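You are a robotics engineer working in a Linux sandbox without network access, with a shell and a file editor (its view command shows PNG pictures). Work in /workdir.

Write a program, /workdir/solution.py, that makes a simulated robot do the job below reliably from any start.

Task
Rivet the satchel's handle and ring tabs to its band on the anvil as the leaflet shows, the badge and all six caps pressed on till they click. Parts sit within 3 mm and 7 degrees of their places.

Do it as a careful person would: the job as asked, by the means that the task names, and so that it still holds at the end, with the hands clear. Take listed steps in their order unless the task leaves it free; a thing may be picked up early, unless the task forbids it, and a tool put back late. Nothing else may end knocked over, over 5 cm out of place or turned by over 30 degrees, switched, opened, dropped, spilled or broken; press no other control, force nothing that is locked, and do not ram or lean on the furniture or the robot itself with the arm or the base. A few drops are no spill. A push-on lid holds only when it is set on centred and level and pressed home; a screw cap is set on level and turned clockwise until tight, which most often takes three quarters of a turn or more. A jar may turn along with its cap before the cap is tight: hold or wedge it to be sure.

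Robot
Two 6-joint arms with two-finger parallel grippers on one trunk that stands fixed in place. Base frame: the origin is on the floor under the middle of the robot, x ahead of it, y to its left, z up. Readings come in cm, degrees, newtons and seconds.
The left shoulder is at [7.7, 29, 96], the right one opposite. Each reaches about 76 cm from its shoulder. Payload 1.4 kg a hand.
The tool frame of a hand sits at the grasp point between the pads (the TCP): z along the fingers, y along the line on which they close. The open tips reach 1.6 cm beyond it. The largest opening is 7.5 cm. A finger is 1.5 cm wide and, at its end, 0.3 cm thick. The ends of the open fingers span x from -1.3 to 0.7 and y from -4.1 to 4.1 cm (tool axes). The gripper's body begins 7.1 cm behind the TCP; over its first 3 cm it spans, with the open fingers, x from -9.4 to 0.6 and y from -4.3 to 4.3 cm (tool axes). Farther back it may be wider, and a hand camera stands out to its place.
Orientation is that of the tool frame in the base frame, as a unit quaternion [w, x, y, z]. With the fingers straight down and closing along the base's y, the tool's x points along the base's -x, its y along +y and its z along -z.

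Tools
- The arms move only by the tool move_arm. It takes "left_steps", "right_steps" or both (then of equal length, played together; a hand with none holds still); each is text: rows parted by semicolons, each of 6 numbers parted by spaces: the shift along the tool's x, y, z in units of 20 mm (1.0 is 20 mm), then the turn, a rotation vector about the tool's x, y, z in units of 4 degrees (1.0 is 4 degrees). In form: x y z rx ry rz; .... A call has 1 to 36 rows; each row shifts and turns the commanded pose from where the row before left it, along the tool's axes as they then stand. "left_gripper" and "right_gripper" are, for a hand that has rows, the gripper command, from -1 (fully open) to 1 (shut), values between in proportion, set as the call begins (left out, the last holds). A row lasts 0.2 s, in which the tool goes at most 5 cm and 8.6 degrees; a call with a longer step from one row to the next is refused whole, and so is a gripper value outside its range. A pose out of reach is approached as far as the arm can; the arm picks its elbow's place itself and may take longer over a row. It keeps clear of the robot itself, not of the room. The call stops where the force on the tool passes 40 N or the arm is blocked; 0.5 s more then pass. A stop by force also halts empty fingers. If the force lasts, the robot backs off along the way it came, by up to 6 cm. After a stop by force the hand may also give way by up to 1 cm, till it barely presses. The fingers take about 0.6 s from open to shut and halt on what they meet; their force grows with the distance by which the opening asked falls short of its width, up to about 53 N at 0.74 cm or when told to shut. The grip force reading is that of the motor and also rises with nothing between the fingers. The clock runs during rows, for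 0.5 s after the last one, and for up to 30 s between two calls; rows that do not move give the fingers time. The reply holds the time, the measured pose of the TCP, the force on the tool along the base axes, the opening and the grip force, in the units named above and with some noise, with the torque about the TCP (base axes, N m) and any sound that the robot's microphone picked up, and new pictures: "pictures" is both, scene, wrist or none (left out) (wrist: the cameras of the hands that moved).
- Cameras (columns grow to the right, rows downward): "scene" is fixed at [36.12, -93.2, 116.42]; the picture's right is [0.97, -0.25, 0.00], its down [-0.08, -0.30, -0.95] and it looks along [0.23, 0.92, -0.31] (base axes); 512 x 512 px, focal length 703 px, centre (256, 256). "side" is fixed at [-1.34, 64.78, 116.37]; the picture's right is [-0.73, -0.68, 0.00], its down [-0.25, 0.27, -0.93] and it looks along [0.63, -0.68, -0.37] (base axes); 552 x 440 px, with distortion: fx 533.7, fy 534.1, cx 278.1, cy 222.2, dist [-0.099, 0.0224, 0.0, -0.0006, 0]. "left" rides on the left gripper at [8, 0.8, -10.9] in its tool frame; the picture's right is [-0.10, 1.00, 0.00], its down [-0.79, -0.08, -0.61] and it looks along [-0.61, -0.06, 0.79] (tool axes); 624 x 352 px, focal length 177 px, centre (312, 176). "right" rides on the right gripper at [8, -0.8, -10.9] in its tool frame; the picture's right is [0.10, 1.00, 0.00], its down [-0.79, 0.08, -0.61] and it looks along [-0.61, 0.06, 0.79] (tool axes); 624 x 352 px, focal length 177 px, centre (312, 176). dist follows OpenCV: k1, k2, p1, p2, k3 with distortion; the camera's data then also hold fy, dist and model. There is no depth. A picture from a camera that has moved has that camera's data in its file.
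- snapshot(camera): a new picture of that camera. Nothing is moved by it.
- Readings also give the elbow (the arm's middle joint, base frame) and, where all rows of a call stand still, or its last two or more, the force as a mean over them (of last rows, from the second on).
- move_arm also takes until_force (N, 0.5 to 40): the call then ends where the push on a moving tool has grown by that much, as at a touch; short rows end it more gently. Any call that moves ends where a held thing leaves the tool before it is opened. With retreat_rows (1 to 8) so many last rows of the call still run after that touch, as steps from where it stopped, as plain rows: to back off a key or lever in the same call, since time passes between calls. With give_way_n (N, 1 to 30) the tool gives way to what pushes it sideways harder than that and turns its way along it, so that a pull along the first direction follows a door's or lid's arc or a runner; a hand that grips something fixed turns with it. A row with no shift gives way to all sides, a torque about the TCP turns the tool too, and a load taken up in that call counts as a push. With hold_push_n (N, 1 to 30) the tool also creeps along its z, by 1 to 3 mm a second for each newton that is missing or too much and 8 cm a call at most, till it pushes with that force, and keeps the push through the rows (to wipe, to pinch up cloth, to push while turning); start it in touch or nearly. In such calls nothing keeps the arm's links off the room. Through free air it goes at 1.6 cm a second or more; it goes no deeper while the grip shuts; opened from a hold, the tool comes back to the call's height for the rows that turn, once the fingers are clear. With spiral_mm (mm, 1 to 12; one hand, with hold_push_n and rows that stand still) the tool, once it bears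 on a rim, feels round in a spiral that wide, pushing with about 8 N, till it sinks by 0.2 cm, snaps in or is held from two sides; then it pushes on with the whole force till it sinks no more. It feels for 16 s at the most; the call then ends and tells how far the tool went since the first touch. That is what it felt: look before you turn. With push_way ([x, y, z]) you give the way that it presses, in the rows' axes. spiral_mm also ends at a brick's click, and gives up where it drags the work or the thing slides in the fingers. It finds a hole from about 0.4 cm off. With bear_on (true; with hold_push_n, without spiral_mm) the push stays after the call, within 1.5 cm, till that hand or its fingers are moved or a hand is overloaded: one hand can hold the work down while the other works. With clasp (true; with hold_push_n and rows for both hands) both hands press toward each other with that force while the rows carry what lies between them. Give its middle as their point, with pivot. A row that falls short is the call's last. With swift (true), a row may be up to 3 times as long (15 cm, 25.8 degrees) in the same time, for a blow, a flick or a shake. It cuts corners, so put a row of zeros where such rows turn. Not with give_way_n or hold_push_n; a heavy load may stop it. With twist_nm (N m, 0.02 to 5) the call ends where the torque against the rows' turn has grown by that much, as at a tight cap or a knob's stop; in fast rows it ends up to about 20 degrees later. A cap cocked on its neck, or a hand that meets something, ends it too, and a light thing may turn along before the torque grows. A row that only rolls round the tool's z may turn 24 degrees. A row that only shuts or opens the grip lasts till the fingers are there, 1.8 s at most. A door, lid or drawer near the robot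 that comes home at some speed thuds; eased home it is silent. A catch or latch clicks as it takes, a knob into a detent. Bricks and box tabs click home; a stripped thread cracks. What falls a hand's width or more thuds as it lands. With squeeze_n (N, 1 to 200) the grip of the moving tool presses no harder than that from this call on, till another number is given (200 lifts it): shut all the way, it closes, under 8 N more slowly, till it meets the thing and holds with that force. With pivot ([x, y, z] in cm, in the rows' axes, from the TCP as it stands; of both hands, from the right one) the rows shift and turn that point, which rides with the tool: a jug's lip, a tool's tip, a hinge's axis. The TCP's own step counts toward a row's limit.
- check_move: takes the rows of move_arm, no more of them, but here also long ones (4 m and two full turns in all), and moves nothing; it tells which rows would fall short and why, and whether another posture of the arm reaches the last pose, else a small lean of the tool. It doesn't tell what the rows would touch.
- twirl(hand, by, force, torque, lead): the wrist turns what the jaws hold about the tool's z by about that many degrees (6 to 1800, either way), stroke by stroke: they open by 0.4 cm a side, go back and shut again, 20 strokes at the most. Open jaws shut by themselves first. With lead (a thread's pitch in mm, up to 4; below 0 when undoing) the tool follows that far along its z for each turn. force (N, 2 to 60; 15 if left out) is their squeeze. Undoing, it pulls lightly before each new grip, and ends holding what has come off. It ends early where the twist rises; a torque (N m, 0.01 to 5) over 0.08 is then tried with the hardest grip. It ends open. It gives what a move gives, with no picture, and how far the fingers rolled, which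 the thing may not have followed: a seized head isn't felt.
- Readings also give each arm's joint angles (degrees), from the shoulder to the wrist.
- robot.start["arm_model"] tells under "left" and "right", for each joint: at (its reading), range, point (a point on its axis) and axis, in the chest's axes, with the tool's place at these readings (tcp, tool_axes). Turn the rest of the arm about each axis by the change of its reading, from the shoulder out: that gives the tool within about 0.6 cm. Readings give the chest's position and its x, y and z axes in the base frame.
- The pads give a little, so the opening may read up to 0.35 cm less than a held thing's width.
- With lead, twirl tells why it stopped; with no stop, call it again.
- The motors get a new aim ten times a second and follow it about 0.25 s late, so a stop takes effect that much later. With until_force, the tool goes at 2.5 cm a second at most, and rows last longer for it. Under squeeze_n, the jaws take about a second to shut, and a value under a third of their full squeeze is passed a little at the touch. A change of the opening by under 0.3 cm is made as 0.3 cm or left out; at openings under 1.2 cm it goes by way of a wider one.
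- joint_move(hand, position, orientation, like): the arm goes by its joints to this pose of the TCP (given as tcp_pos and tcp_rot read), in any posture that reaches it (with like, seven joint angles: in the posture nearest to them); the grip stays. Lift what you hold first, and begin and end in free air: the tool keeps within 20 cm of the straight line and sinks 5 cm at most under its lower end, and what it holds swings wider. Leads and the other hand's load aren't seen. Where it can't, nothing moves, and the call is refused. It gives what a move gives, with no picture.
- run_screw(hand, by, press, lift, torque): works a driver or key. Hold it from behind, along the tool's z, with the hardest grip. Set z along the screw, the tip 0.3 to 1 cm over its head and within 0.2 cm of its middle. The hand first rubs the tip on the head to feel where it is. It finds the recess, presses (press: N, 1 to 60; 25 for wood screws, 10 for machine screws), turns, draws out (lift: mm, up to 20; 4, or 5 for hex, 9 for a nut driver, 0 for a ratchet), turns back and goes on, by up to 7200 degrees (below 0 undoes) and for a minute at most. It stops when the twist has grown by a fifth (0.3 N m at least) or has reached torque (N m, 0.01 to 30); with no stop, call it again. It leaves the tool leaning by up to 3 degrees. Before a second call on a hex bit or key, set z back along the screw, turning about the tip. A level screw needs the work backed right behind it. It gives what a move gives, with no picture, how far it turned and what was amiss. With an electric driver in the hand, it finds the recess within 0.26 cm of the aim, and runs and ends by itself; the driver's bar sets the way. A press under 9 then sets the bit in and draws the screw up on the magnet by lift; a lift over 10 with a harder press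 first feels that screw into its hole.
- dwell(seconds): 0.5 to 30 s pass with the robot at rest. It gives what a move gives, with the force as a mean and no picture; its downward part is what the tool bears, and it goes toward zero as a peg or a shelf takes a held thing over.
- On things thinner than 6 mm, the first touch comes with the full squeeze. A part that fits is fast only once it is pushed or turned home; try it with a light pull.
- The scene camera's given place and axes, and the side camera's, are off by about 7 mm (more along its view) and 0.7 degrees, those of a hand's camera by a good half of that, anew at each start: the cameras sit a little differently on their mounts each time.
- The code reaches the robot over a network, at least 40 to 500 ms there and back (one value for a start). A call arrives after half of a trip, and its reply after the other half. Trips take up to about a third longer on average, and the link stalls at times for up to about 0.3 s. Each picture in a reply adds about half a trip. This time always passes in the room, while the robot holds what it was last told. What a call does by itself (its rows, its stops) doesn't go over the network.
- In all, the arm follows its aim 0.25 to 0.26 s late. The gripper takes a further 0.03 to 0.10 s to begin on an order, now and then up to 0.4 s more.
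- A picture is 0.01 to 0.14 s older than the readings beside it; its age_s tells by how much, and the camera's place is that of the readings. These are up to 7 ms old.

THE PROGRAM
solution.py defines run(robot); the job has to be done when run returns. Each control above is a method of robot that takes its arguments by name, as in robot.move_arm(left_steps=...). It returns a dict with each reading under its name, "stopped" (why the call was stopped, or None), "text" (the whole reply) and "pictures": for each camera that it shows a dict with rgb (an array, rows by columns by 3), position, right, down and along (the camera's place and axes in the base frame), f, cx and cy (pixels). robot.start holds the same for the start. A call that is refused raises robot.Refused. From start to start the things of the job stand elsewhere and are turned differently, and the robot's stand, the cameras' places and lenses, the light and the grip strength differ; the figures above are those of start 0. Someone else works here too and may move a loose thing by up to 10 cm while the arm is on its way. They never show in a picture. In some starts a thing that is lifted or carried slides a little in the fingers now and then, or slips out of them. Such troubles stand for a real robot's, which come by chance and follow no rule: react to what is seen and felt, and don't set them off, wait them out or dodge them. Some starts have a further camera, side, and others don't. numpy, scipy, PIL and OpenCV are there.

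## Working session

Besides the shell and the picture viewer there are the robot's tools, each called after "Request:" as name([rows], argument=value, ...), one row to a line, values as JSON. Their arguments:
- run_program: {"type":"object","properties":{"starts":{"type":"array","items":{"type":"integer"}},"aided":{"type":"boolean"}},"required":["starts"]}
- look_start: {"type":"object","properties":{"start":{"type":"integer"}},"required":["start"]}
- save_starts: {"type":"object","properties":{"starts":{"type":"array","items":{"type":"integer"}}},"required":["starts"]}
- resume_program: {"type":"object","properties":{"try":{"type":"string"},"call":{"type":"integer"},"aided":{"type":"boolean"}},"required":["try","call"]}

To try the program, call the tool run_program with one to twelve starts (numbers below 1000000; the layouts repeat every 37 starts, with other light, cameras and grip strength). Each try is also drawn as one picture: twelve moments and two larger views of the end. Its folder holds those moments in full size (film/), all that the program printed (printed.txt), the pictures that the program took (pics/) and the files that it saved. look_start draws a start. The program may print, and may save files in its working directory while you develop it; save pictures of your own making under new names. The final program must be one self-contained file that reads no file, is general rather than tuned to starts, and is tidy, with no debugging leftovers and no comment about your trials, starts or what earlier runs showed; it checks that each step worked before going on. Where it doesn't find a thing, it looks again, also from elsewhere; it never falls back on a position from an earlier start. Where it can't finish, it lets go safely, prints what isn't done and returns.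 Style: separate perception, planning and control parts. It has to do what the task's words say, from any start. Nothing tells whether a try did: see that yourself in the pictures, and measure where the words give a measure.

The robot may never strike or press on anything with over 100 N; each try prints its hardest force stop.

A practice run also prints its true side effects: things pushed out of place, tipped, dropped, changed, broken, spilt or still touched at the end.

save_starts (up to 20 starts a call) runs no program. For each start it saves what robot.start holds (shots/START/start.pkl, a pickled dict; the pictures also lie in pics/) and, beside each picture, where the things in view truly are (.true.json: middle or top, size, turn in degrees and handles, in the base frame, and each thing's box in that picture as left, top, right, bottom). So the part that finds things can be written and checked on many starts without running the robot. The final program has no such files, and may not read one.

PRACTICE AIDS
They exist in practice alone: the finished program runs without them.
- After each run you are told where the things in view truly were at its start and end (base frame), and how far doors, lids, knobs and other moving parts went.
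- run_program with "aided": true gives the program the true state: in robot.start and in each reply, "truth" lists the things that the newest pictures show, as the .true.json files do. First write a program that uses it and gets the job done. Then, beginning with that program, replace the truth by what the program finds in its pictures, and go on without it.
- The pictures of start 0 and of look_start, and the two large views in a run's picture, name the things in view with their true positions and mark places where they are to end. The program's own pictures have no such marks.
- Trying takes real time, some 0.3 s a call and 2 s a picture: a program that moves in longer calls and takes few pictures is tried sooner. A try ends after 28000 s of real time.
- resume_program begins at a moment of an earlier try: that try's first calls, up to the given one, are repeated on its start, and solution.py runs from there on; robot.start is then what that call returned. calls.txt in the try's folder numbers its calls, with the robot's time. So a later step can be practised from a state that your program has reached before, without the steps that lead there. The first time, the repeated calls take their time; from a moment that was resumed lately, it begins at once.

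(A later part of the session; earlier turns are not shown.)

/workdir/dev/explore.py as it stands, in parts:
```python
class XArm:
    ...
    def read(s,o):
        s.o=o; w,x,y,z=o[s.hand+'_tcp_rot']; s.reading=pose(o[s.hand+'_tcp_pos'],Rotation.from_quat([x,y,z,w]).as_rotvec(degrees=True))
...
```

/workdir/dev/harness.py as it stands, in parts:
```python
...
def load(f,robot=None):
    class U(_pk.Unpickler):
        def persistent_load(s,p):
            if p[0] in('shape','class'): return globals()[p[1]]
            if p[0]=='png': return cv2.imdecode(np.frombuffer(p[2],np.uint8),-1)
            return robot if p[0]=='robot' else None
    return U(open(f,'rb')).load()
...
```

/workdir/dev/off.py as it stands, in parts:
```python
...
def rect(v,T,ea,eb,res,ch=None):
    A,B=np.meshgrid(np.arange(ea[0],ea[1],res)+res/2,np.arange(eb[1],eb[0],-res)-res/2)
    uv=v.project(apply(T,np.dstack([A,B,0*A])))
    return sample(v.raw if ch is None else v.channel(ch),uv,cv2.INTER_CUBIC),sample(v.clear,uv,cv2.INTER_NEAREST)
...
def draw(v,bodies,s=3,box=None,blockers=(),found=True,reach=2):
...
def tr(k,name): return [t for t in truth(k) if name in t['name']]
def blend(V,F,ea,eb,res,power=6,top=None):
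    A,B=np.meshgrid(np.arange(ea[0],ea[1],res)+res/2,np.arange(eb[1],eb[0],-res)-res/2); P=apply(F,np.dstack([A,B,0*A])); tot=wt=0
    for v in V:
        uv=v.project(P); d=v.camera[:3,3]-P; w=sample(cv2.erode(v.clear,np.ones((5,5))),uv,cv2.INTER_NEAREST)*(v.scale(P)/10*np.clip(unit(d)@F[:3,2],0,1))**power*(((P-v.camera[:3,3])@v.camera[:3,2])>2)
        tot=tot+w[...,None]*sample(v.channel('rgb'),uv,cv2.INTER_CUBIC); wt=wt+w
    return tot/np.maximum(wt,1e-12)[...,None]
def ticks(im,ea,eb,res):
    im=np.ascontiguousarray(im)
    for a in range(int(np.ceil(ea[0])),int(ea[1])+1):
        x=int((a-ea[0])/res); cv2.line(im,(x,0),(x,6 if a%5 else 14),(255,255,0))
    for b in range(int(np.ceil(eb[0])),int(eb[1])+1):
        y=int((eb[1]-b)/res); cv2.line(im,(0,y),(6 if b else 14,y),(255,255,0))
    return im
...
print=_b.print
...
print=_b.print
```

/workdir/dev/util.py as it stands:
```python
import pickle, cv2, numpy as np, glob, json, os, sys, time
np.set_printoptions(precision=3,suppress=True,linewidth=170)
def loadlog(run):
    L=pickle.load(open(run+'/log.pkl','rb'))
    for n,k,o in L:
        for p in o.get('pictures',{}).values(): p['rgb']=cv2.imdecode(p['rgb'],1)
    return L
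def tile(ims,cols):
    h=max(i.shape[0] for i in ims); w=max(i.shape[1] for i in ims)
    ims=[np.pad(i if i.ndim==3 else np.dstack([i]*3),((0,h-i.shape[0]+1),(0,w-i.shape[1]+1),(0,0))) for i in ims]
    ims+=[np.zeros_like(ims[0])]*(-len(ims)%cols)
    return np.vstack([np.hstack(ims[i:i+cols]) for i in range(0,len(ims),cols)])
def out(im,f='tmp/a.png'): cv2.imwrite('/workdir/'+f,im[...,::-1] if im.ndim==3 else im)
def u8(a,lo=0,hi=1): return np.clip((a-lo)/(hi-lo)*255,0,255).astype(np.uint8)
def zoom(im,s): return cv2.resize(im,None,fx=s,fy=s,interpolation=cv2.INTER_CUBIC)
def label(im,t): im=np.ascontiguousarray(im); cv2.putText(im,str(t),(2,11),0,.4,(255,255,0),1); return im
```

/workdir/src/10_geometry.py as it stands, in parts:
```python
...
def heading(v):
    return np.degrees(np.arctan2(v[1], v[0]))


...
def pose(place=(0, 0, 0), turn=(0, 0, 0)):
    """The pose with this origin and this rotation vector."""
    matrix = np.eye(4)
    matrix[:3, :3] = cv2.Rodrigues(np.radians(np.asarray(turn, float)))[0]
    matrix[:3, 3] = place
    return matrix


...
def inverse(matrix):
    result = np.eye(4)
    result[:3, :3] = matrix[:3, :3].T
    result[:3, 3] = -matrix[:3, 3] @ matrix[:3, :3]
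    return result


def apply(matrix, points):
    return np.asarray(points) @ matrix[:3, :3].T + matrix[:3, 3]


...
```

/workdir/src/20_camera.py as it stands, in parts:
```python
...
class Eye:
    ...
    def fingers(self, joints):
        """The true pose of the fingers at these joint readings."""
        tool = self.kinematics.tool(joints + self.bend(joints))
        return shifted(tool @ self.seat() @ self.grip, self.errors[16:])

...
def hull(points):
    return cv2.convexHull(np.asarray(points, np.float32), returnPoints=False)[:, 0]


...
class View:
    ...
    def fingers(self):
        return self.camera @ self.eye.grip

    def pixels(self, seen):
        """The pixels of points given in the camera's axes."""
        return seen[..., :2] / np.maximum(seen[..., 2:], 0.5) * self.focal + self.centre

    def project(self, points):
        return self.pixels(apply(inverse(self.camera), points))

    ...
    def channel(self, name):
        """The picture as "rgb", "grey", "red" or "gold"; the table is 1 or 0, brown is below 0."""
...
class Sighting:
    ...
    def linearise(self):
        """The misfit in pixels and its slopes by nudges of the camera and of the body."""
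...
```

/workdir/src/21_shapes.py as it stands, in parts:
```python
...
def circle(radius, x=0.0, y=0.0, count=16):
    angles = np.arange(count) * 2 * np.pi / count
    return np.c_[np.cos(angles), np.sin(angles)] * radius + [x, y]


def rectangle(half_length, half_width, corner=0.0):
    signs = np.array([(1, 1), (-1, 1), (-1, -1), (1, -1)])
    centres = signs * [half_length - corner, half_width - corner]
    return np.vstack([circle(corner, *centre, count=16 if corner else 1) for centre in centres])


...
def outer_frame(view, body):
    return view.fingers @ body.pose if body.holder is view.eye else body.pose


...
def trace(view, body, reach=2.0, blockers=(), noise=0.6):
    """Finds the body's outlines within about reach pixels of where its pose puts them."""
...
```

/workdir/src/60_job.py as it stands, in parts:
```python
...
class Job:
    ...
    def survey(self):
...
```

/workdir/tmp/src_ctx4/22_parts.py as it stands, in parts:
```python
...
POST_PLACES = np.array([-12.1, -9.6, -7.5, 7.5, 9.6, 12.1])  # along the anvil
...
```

View /workdir/tmp/a.png

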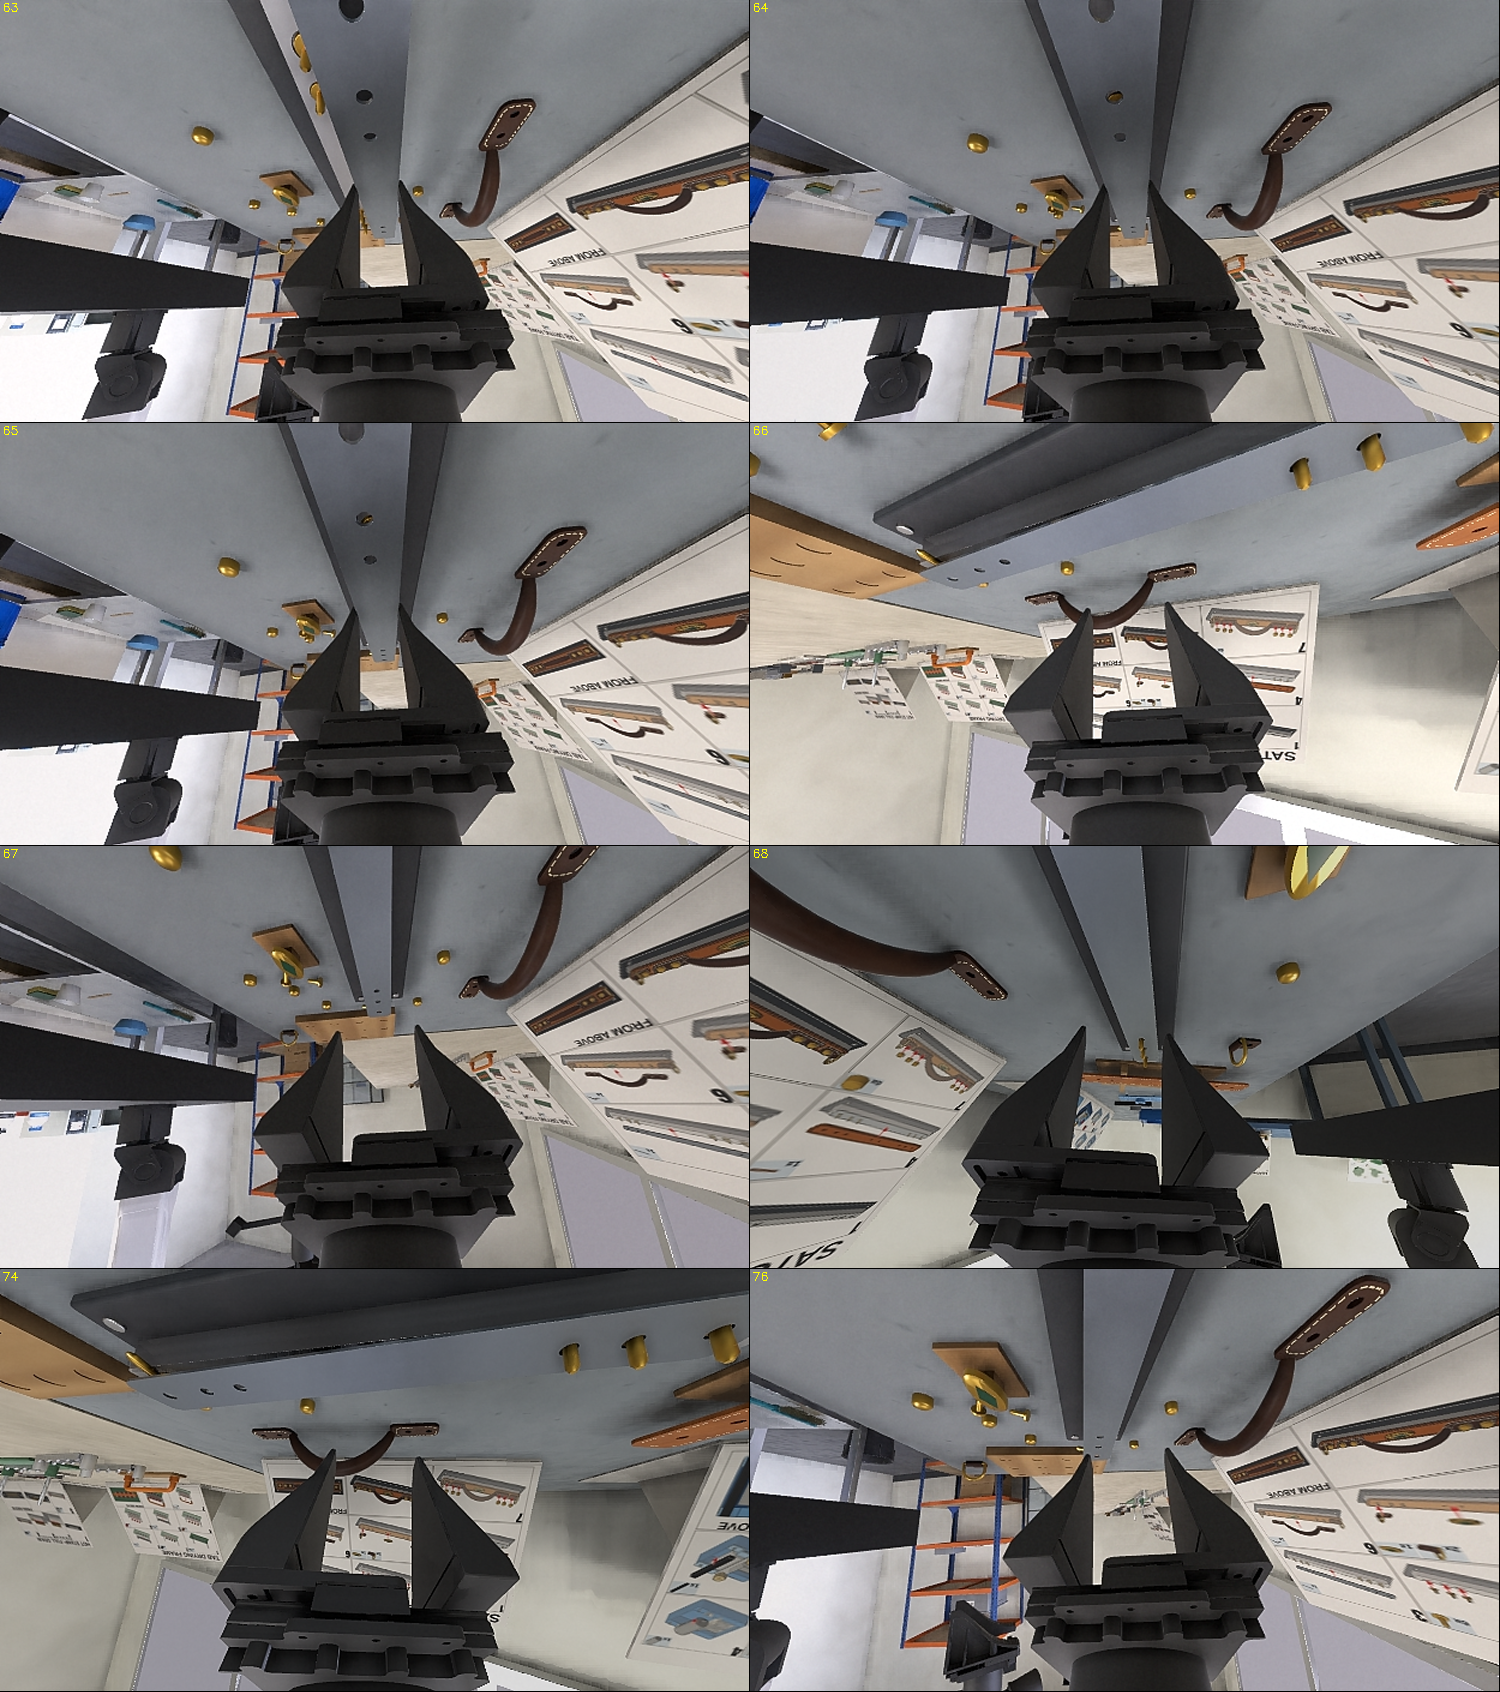

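```bash
cd /workdir && sed -n '/STOCK/,$p' runs/036_start3/dev.txt | grep -v "dab \|in hand\|ray shift\|levelled" | cut -c1-250 | tail -22; cat > tmp/t7.py <<'E'
exec(open('/workdir/dev/off.py').read())
S=load('/workdir/runs/036_start3/end.pkl'); job=S['job']; V=S['V']; sc=job.scene
S1=load('/workdir/runs/036_start3/survey.pkl'); V1=S1['V']; A=S1['sc'].anvil
print(len(V),len(V1),A.place,heading(A.pose[:3,0]))
F=A.pose@pose((0,0,2.6))
ims=[ticks(u8(blend(V1,F,(-17,17),(-3,3),0.03),0,2),(-17,17),(-3,3),0.03)]
ims+=[draw(V[i],[sc.anvil],s=2) for i in (19,20)]
out(tile(ims,1))
E
python3 tmp/t7.py
```

```text
PLAN post at 12.1 cm from  post [34.2  5.3 74. ]->[46.6 21.2 76.4] left cost 0.1 tilt 5->5 az 60->90 at [0.2 0.3 0.7]
  gold 0.84 post [34.2  5.3 74. ] t0 0.89
 seen q 0.58 [ 0.02  0.06 -0.    0.   -0.   -0.  ] qx 0.56 qy 0.61 T [35.2, 5.2, 74.8] y-50 t0
 at grasp q 0.66 err [-0.05  0.02  0.03  0.06 -0.07 -0.35] [0.44 0.   0.43]
 shut w 0.32 of 0.36 []
TROUBLE the post does not go into its place call 120
TRAVEL ['left hand out of reach, approached as far as the arm can: row 9 (row 9: joint 6 at its end (1 is at the shoulder); short by 2.1 cm and 1.0 degrees)']
TROUBLE the left arm was stopped on its way call 122
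TRAVEL ['left hand out of reach, approached as far as the arm can: row 3 (row 3: joint 6 at its end (1 is at the shoulder); short by 2.2 cm and 1.0 degrees)']
TROUBLE the left arm was stopped on its way call 124
TRAVEL ['left hand out of reach, approached as far as the arm can: row 3 (row 3: joint 6 at its end (1 is at the shoulder); short by 2.0 cm and 0.0 degrees)']
TROUBLE the left arm was stopped on its way call 126
TRAVEL ['left hand out of reach, approached as far as the arm can: row 3 (row 3: joint 6 at its end (1 is at the shoulder); short by 1.0 cm and 0.0 degrees)']
TROUBLE the left arm was stopped on its way call 128
TRAVEL ['left hand out of reach, approached as far as the arm can: row 3 (row 3: joint 6 at its end (1 is at the shoulder); short by 1.1 cm and 1.0 degrees)']
TROUBLE the left arm was stopped on its way call 130
TRAVEL ['left hand out of reach, approached as far as the arm can: row 3 (row 3: joint 6 at its end (1 is at the shoulder); short by 0.9 cm and 1.0 degrees)']
TROUBLE the left arm was stopped on its way call 132
TRAVEL ['left hand out of reach, approached as far as the arm can: row 3 (row 3: joint 6 at its end (1 is at the shoulder); short by 1.0 cm and 1.0 degrees)']
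Stopped: the left arm was stopped on its way.
TROUBLE None call 134
TRAVEL ['left hand out of reach, approached as far as the arm can: row 3 (row 3: joint 6 at its end (1 is at the shoulder); short by 1.0 cm and 1.0 degrees)']
28 36 [46.62  9.11 74.  ] 90.30396136993008
```

View /workdir/tmp/a.png

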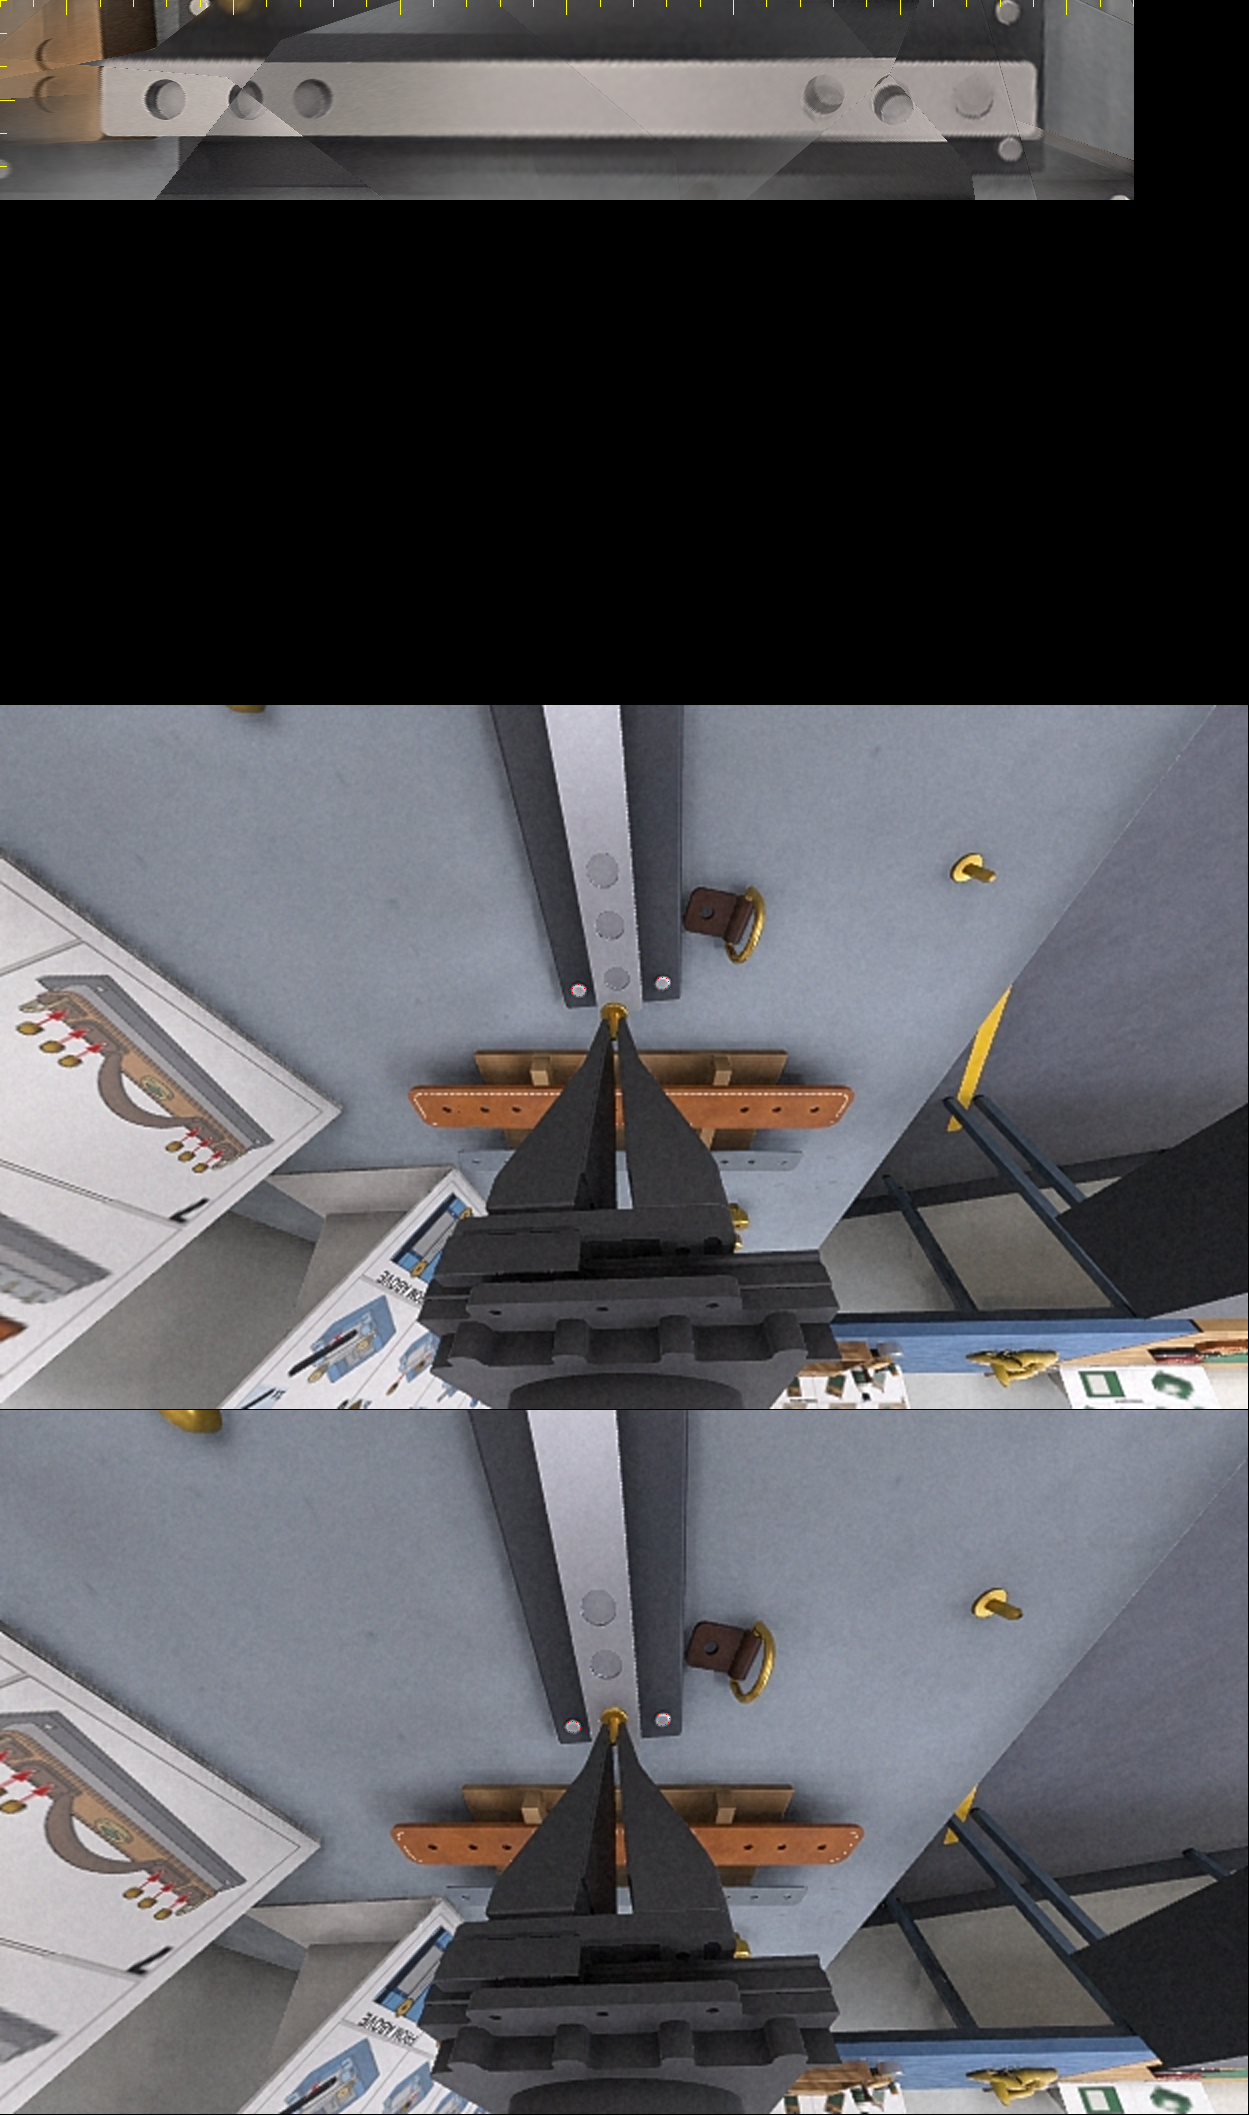

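```bash
cd /workdir && cat > tmp/t7.py <<'E'
exec(open('/workdir/dev/off.py').read())
S=load('/workdir/runs/036_start3/end.pkl'); job=S['job']; V=S['V']; sc=job.scene
F=sc.anvil.pose@pose((0,0,2.6)); ims=[]
for i in (19,20,21,23,26):
    im,c=rect(V[i],F,(5,15.5),(-1.6,1.6),0.012); im=np.ascontiguousarray(u8(im.astype(float),40,230))
    for a in POST_PLACES[3:]: cv2.circle(im,(int((a-5)/0.012),int(1.6/0.012)),int(0.6/0.012),(255,0,0),1)
    cv2.rectangle(im,(-5,int((1.6-1.12)/.012)),(int((14.09-5)/.012),int((1.6+1.12)/.012)),(255,0,0),1)
    ims.append(label(im,i)); print(i,V[i].slack,V[i].joints)
out(tile(ims,1))
for e in job.planner.eyes: print(e.hand,e.errors)
E
python3 tmp/t7.py
```

```text
19 [-0.04  0.04 -0.   -0.05  0.02  0.05] [ 8.19 37.8  91.69 48.51 94.64 96.95]
20 [-0.06  0.03  0.01 -0.02 -0.   -0.01] [ 8.58 40.12 93.16 45.1  94.08 97.85]
21 [-0.04  0.02 -0.04 -0.03 -0.05  0.01] [ 8.54 41.1  93.59 43.63 93.54 97.56]
23 [-0.02  0.02 -0.01 -0.04 -0.1   0.02] [ 8.2  40.61 94.56 42.46 93.22 97.25]
26 [-0.06  0.07  0.03 -0.06 -0.04  0.01] [ 7.56 39.76 94.3  43.44 91.79 96.51]
right [-0.   -0.    0.13  0.54  0.19  1.03 -0.01 -0.13 -0.36  0.01  0.05  0.1  -0.08 -0.02  0.15  0.04 -0.61 -0.27  0.44]
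left [-0.06 -1.14  0.62  2.17  0.51  1.24  0.   -0.09  0.15  0.03 -0.04  0.02 -0.04 -0.08  0.04  0.09  0.15  0.19 -0.17]
```

View /workdir/tmp/a.png

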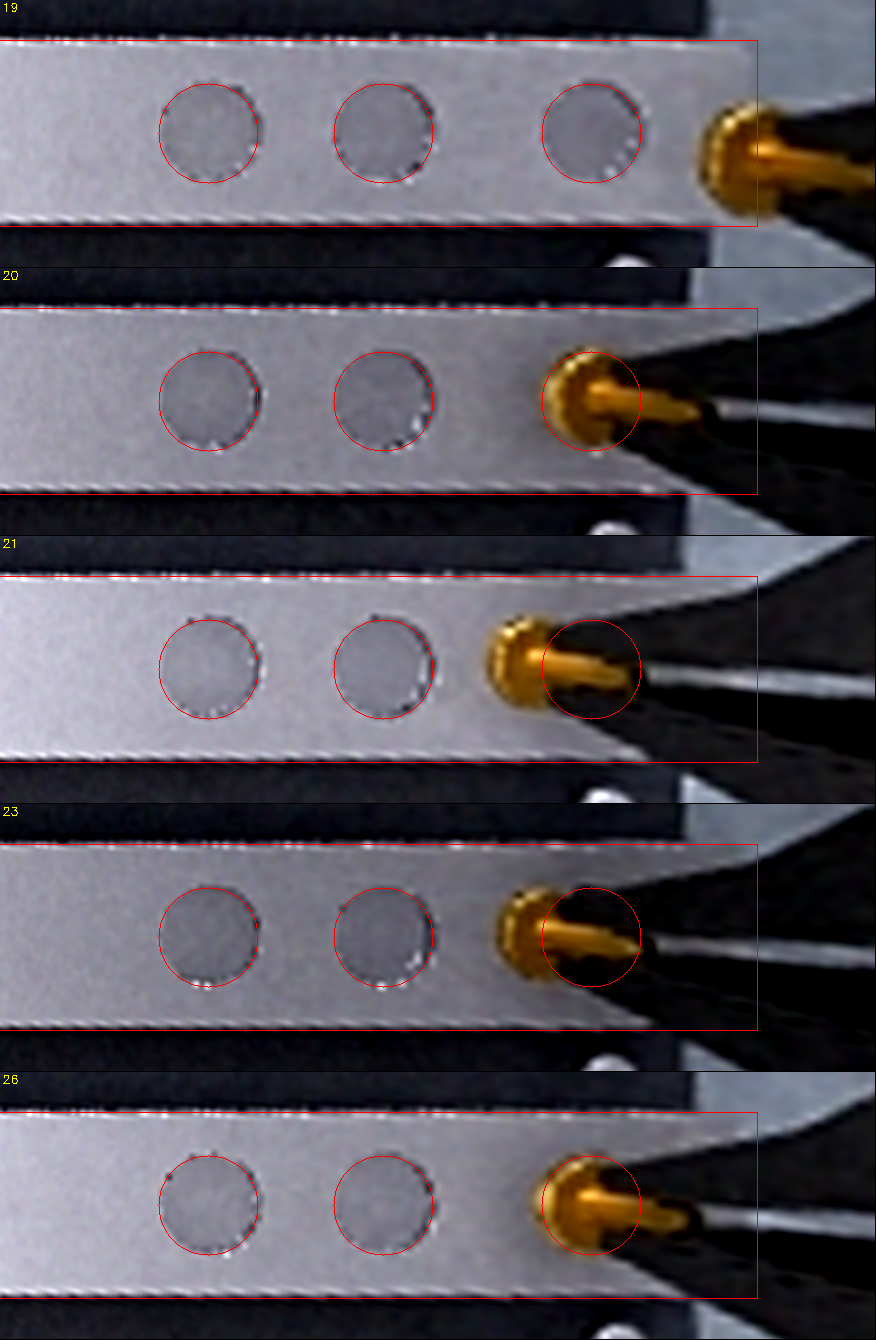

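```bash
cd /workdir && cat > tmp/t7.py <<'E'
exec(open('/workdir/dev/off.py').read())
S=load('/workdir/runs/036_start3/end.pkl'); job=S['job']; V=S['V']; sc=job.scene
b=job.hands.held; ims=[]; print(b.pose)
for i in (18,21,23,27):
    v=V[i]; c=v.project(outer_frame(v,b)[:3,3]).round().astype(int); s=14
    for ch in (None,'gold'):
        src=v.raw if ch is None else np.dstack([u8(v.channel('gold'),-.2,.8)]*3)
        im=cv2.resize(src[c[1]-12:c[1]+16,c[0]-13:c[0]+13],None,fx=s,fy=s,interpolation=cv2.INTER_NEAREST)
        for p in b.shape.pieces:
            uv=(v.project(apply(outer_frame(v,b),p.corners))-(c-[13,12])+.5)*s
            cv2.polylines(im,[uv[hull(uv)].astype(np.int32)],True,(0,0,255),1)
        T=trace(v,b,1.5); uv=v.project(apply(outer_frame(v,b),T.points)); m=T.linearise()[0]
        for p,d,mm in zip(uv,T.directions,m): cv2.circle(im,tuple(((p-d*mm-(c-[13,12])+.5)*s).astype(int)),2,(255,0,0),-1)
        ims.append(im)
    print(i,apply(inverse(sc.anvil.pose),outer_frame(v,b)[:3,3]))
out(tile(ims[::2]+ims[1::2],4))
E
python3 tmp/t7.py
```

```text
[[-0.5  -0.87 -0.04  0.49]
 [-0.87  0.5  -0.01 -0.04]
 [ 0.02  0.03 -1.    1.99]
 [ 0.    0.    0.    1.  ]]
18 [-3.6  12.44  0.12]
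21 [11.54  0.03  2.63]
23 [11.65 -0.    2.62]
27 [11.62  0.04  2.6 ]
```

View /workdir/tmp/a.png

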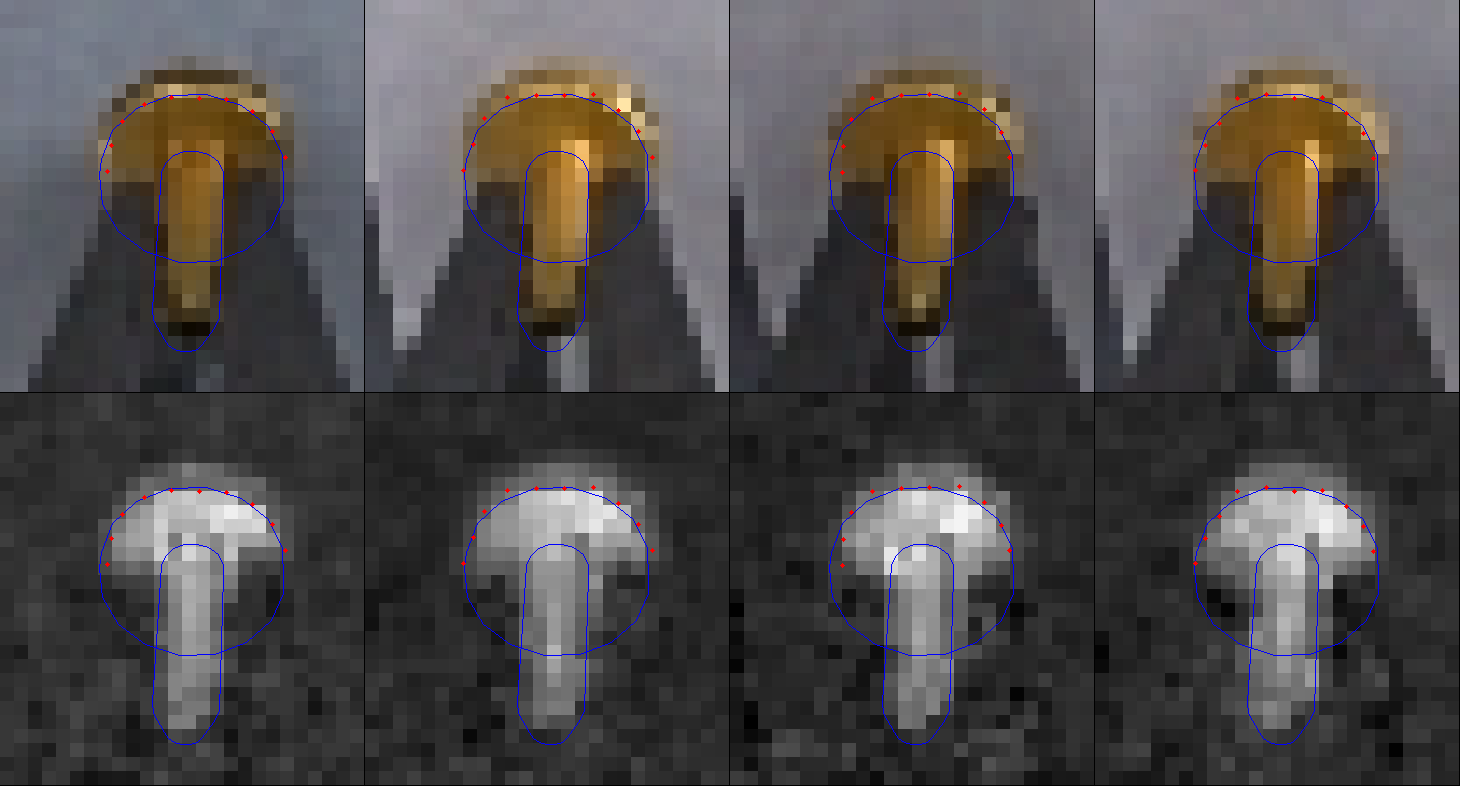

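```bash
cd /workdir && cat > tmp/t7.py <<'E'
exec(open('/workdir/dev/off.py').read())
ims=[[],[],[],[]]
for run,idx in (('036_start3',(21,)),('036_start4',(21,29,35,44,50,56)),('036_start5',None)):
    S=load('/workdir/runs/%s/end.pkl'%run); V=S['V']
    if idx is None:
        idx=[i for i,v in enumerate(V) if v.opening<.5 and v.fingers[2,3]<79.3 and v.fingers[2,3]>78][:14:3]; print(idx)
    for i in idx:
        v=V[i]; c=v.pixels(apply(v.eye.grip,[.45,0,2.0])).round().astype(int); s=5
        rgb=v.channel('rgb'); R,G,B=rgb.transpose(2,0,1)
        for k,src in enumerate((v.raw,u8(v.channel('grey'),0,1.5),u8(v.channel('gold'),-.1,.8),u8((R+G)/2-B,-.1,.9))):
            if src.ndim==2: src=np.dstack([src]*3)
            ims[k].append(cv2.resize(src[c[1]-13:c[1]+17,c[0]-12:c[0]+12],None,fx=s,fy=s,interpolation=cv2.INTER_NEAREST))
out(tile(sum(ims,[]),len(ims[0])))
print(tr(4,'post')[0],tr(4,'cap')[0])
E
python3 tmp/t7.py; grep -E "DABS|RESULT|TROUBLE|LOST|PLAN|RELAY|EXAM" runs/036_start5/dev.txt | cut -c1-170 | head -70
```

```text
[17, 38]
{'name': 'rivet post', 'centre': [32.1, -9.2, 74.8], 'size': [1.1, 1.1, 1.6], 'yaw': 42.0, 'tilt': 0, 'foot_top_z': [74.0, 75.6], 'box': [198, 102, 206, 109]} {'name': 'rivet cap', 'centre': [40.2, -21.5, 74.5], 'size': [1.2, 1.2, 1.0], 'yaw': -1.0, 'tilt': 0, 'foot_top_z': [74.0, 75.0], 'box': [159, 145, 168, 152]}
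PLAN post at 12.1 cm from  post [46.8  5.6 74. ]->[56.8 16.  76.4] left cost 0.6 tilt 25->25 az -90->-15 at [-0.  -0.3  0.9]
  DABS post left 2
PLAN post at 9.6 cm from t post [37.   8.3 74. ]->[56.8 13.5 76.4] left cost 0.6 tilt 25->25 az -90->-15 at [-0.  -0.3  0.9]
  DABS post left 2
PLAN post at 7.5 cm from t post [47.  -9.5 74. ]->[56.8 11.4 76.4] left cost 1.0 tilt 30->30 az -45->-15 at [ 0.2 -0.2  1. ]
  DABS post left 3
 RESULT post at 12.1 cm from  q 0.82 [-0.06  0.08  0.08  3.2  -0.18 -0.  ] T [57.4, 16.0, 77.2] y149 t0 call 114
 RESULT post at 9.6 cm from t q 0.79 [-0.01  0.05  0.04  1.96 -3.87 -0.  ] T [57.4, 13.5, 77.2] y-48 t0 call 114
 RESULT post at 7.5 cm from t q 0.81 [-0.02  0.05  0.06  1.77 -4.23  0.  ] T [57.5, 11.4, 77.2] y17 t0 call 114
PLAN post at -12.1 cm from post [ 38.8 -21.5  74.1]->[56.8 -8.2 76.4] right cost 0.8 tilt 25->25 az 105->30 at [-0.1  0.3  0.9]
  DABS post right 6
PLAN post at -9.6 cm from  post [ 44.6 -28.2  74. ]->[56.8 -5.7 76.4] right cost 0.8 tilt 30->30 az 90->30 at [0.  0.3 1. ]
  DABS post right 4
PLAN post at -7.5 cm from  post [ 56.1 -28.4  74. ]->[56.8 -3.6 76.4] right cost 1.0 tilt 30->30 az 75->30 at [0.1 0.3 1. ]
  DABS post right 4
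 RESULT post at -12.1 cm from q 0.66 [-0.05 -0.12  0.15 -1.12 -2.39 -0.  ] T [57.4, -8.1, 77.2] y-131 t0 call 199
 RESULT post at -9.6 cm from  q 0.67 [ 0.03 -0.1   0.12 -1.48 -6.23  0.  ] T [57.5, -5.6, 77.2] y14 t0 call 199
 RESULT post at -7.5 cm from  q 0.61 [-0.03 -0.07  0.12 -1.76  1.08  0.  ] T [57.4, -3.5, 77.2] y130 t0 call 199
PLAN strip at 0.0 cm from  strip [59.1 29.7 76. ]->[56.8  3.9 76.6] left cost 4.9 tilt 45->45 az -21->-90 at [-2.8  0.   0. ]
  DABS strip left 1
 RESULT strip at 0.0 cm from  q 0.90 [ 0.08 -0.13  0.06  0.02  1.39  0.28] T [57.5, 4.1, 76.7] y-90 t0 call 224
PLAN band at 0.0 cm from t band [56.9 23.8 76. ]->[56.8  3.9 76.8] left cost 4.4 tilt 45->45 az -20->-90 at [-2.8  0.   0. ]
  DABS band left 10
 RESULT band at 0.0 cm from t q 0.88 [-0.15 -0.11  0.07  0.09  0.04 -0.33] T [57.5, 3.9, 76.9] y-90 t0 call 264
PLAN ring tab at 12.1 cm f ring tab [43.   7.2 74. ]->[56.8 16.  77.1] left cost 2.0 tilt 20->20 az 76->-0 at [ 1.6 -0.1  1.7]
  DABS ring tab left 1
 RESULT ring tab at 12.1 cm f q 0.85 [-0.02 -0.02 -0.01  0.22 -0.53  0.18] T [57.6, 16.7, 78.6] y90 t0 call 288
PLAN ring tab at -12.1 cm  ring tab [62.8  0.3 74. ]->[56.8 -8.2 77.1] right cost 35.4 tilt 40->40 az -5->90 at [1.3 0.  0.9]
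  DABS ring tab right 1
 RESULT ring tab at -12.1 cm  q 0.81 [-0.05  0.07  0.    0.15  0.21  0.82] T [57.4, -8.5, 78.6] y-89 t0 call 326
RELAY badge [46.8 -1.  75.4]->[44.8 -8.1 74. ] right cost 4.5 tilt 20->20 az 99->15 at [0.3 0.  0.3] tilt 0 -> 0
RELAY badge [44.9 -8.1 74. ]->[44.8 -8.1 74. ] right cost 4.1 tilt 5->5 az 15->15 at [0.3 0.  0.1] tilt 0 -> 0
PLAN badge at 0.0 cm from  badge [44.8 -8.1 74. ]->[56.8  3.9 77.1] left cost 30.0 tilt 35->35 az -75->-0 at [ 0.  -0.3  0.5]
  DABS badge left 5
 RESULT badge at 0.0 cm from  q 0.99 [-0.44  0.16  0.34 -0.03 -0.06 -0.51] None call 409
RELAY badge [56.1  3.9 77.4]->[40.8  1.9 74. ] left cost 9.3 tilt 35->35 az -1->-105 at [ 0.  -0.3  0.5] tilt 0 -> 0
RELAY badge [40.7  1.8 74. ]->[44.8  7.9 74. ] left cost 4.2 tilt 5->5 az -15->30 at [0.3 0.  0.1] tilt 0 -> 0
PLAN badge at 0.0 cm from  badge [44.8  8.  74. ]->[56.8  3.9 77.1] left cost 30.0 tilt 35->35 az -60->-0 at [ 0.  -0.3  0.5]
  DABS badge left 12
 RESULT badge at 0.0 cm from  q 0.99 [-0.23 -0.02  0.34  0.18 -0.01 -0.33] None call 495
RELAY badge [56.4  3.9 77.4]->[40.8  1.9 74. ] left cost 9.3 tilt 35->35 az -0->-105 at [ 0.  -0.3  0.5] tilt 0 -> 0
RELAY badge [40.9  1.8 74. ]->[44.8  7.9 74. ] left cost 4.2 tilt 10->10 az -15->0 at [0.3 0.  0.2] tilt 0 -> 0
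PLAN badge at 0.0 cm from  badge [44.9  7.9 74. ]->[56.8  3.9 77.1] left cost 30.0 tilt 35->35 az -90->-0 at [ 0.  -0.3  0.5]
  DABS badge left 8
 RESULT badge at 0.0 cm from  q 0.51 [-0.41  0.19  0.92 -0.43 24.4   2.83] None call 579
TROUBLE no hand gets at a badge call 579
 RESULT badge at 0.0 cm from  q 0.54 [-0.27  0.07  0.84 -0.29 24.2   2.26] None call 588
TROUBLE no hand gets at a badge call 588
 RESULT badge at 0.0 cm from  q 0.55 [-0.5   0.39  1.   -1.65 24.76 -0.14] None call 597
TROUBLE no hand gets at a badge call 597
 RESULT badge at 0.0 cm from  q 0.54 [-0.35  0.13  0.89  0.02 24.32  2.88] None call 606
TROUBLE no hand gets at a badge call 606
 RESULT badge at 0.0 cm from  q 0.56 [-0.36  0.09  0.91 -0.58 24.5   1.47] None call 615
TROUBLE no hand gets at a badge call 615
 RESULT badge at 0.0 cm from  q 0.54 [-0.48  0.32  1.   -1.17 25.16  1.45] None call 624
```

View /workdir/tmp/a.png

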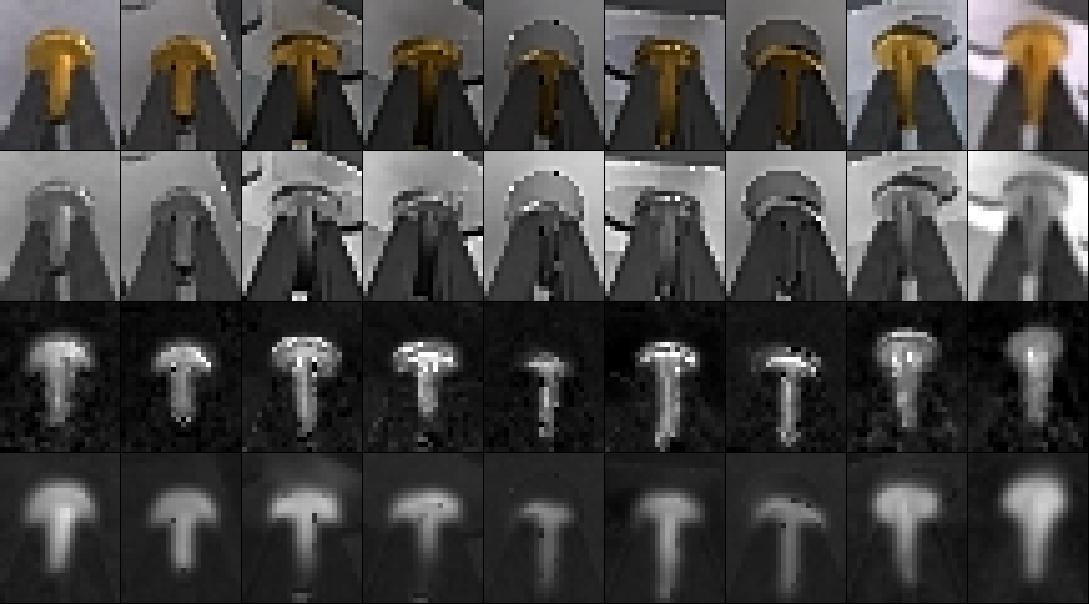

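```bash
cd /workdir && sed -n '/PLAN ring tab at -12/,/RESULT badge/p' runs/036_start5/dev.txt | cut -c1-170 | grep -v "gold\|at grasp"; tail -22 runs/036_start5/dev.txt | grep -v "Not done" | cut -c1-200; grep -n -i "stop\|heard\|thud" runs/036_start5/calls.txt | cut -c1-200 | head; cat runs/036_start5/printed.txt | tail -5
```

```text
PLAN ring tab at -12.1 cm  ring tab [62.8  0.3 74. ]->[56.8 -8.2 77.1] right cost 35.4 tilt 40->40 az -5->90 at [1.3 0.  0.9]
 seen q 0.88 [ 0.24 -0.04 -0.    0.   -0.   -0.24] qx 0.97 qy 0.70 T [63.1, 0.4, 75.5] y175 t0
 shut w 2.95 of 3.00 []
  in hand q 1.00 [ 0.04  0.01  0.02  0.08 -0.09  0.02] w 2.95 T-est [0.62 0.1  0.04] t0/0
  in hand q 0.86 [ 0.01  0.01 -0.08 -0.18  0.33  0.06] w 2.95 T-est [ 0.65  0.14 -0.01] t1/1
  in hand q 0.80 [ 0.03  0.01 -0.05 -0.08  0.21  0.07] w 2.95 T-est [0.68 0.16 0.02] t0/0
   dab [ 0.16 -0.16 -0.28  0.16 -0.16 -0.28] [0.6  0.01 0.25]
  DABS ring tab right 1
 RESULT ring tab at -12.1 cm  q 0.81 [-0.05  0.07  0.    0.15  0.21  0.82] T [57.4, -8.5, 78.6] y-89 t0 call 326
STEP DONE the ring tab at -12.1 cm from the anvil's middle call 326 real 699
RELAY badge [46.8 -1.  75.4]->[44.8 -8.1 74. ] right cost 4.5 tilt 20->20 az 99->15 at [0.3 0.  0.3] tilt 0 -> 0
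 seen q 0.96 [ 0.04 -0.09 -0.   -0.   -0.   -0.  ] qx 0.95 qy 0.95 None
 shut w 1.67 of 1.76 []
  in hand q 1.00 [0.01 0.02 0.   0.07 0.07 0.02] w 1.67 None
  in hand q 0.90 [ 0.01 -0.    0.   -0.01 -0.08 -0.03] w 1.67 None
  in hand q 0.90 [-0.    0.    0.    0.01 -0.04 -0.02] w 1.67 None
RELAY badge [44.9 -8.1 74. ]->[44.8 -8.1 74. ] right cost 4.1 tilt 5->5 az 15->15 at [0.3 0.  0.1] tilt 0 -> 0
 seen q 0.96 [ 0.17  0.08 -0.   -0.    0.    0.54] qx 0.96 qy 0.96 None
 shut w 1.69 of 1.76 []
  in hand q 0.92 [-0.03  0.04 -0.03  0.08 -0.03 -0.08] w 1.69 None
  in hand q 0.96 [-0.    0.   -0.01 -0.01 -0.07 -0.05] w 1.67 None
  in hand q 0.96 [ 0.    0.01 -0.01  0.01 -0.06 -0.02] w 1.67 None
PLAN badge at 0.0 cm from  badge [44.8 -8.1 74. ]->[56.8  3.9 77.1] left cost 30.0 tilt 35->35 az -75->-0 at [ 0.  -0.3  0.5]
 seen q 1.00 [-0.11 -0.53  0.   -0.   -0.    0.92] qx 1.00 qy 1.00 None
 shut w 3.83 of 3.92 []
  in hand q 1.00 [-0.12 -0.01 -0.07 -0.06 -0.39  0.09] w 3.83 None
  in hand q 1.00 [ 0.01 -0.01 -0.02 -0.07 -0.32  0.1 ] w 3.83 None
  in hand q 1.00 [ 0.01 -0.   -0.02 -0.05 -0.3   0.08] w 3.83 None
   dab [-0.13  0.18 -0.19] [-0.98  0.69  1.96]
  in hand q 0.97 [ 0.01 -0.   -0.02 -0.02 -0.29  0.04] w 3.85 None
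   ray shift [-0.26  0.02  0.12]
   levelled None
   dab [ 0.19  0.   -0.01  0.18  0.   -0.01] [-0.19 -0.22  2.04]
   dab [ 0.17  0.11 -0.01  0.16  0.11 -0.01] [-1.08  0.76  1.73]
   dab [ 0.1   0.14 -0.02  0.1   0.14 -0.02] [-1.32  0.77  2.13]
   dab [ 0.13  0.09 -0.01  0.12  0.09 -0.01] [-0.62  0.4   1.57]
   dab [ 0.06  0.09 -0.03  0.06  0.09 -0.03] [-0.11 -0.04  2.44]
  DABS badge left 5
 RESULT badge at 0.0 cm from  q 0.99 [-0.44  0.16  0.34 -0.03 -0.06 -0.51] None call 409
   dab [ 0.09  0.11  0.    0.09  0.11 -0.  ] [-1.25  0.64  1.44]
  DABS badge left 8
 RESULT badge at 0.0 cm from  q 0.51 [-0.41  0.19  0.92 -0.43 24.4   2.83] None call 579
TROUBLE no hand gets at a badge call 579
 RESULT badge at 0.0 cm from  q 0.54 [-0.27  0.07  0.84 -0.29 24.2   2.26] None call 588
TROUBLE no hand gets at a badge call 588
 RESULT badge at 0.0 cm from  q 0.55 [-0.5   0.39  1.   -1.65 24.76 -0.14] None call 597
TROUBLE no hand gets at a badge call 597
 RESULT badge at 0.0 cm from  q 0.54 [-0.35  0.13  0.89  0.02 24.32  2.88] None call 606
TROUBLE no hand gets at a badge call 606
 RESULT badge at 0.0 cm from  q 0.56 [-0.36  0.09  0.91 -0.58 24.5   1.47] None call 615
TROUBLE no hand gets at a badge call 615
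 RESULT badge at 0.0 cm from  q 0.54 [-0.48  0.32  1.   -1.17 25.16  1.45] None call 624
Stopped: no hand gets at a badge.
```

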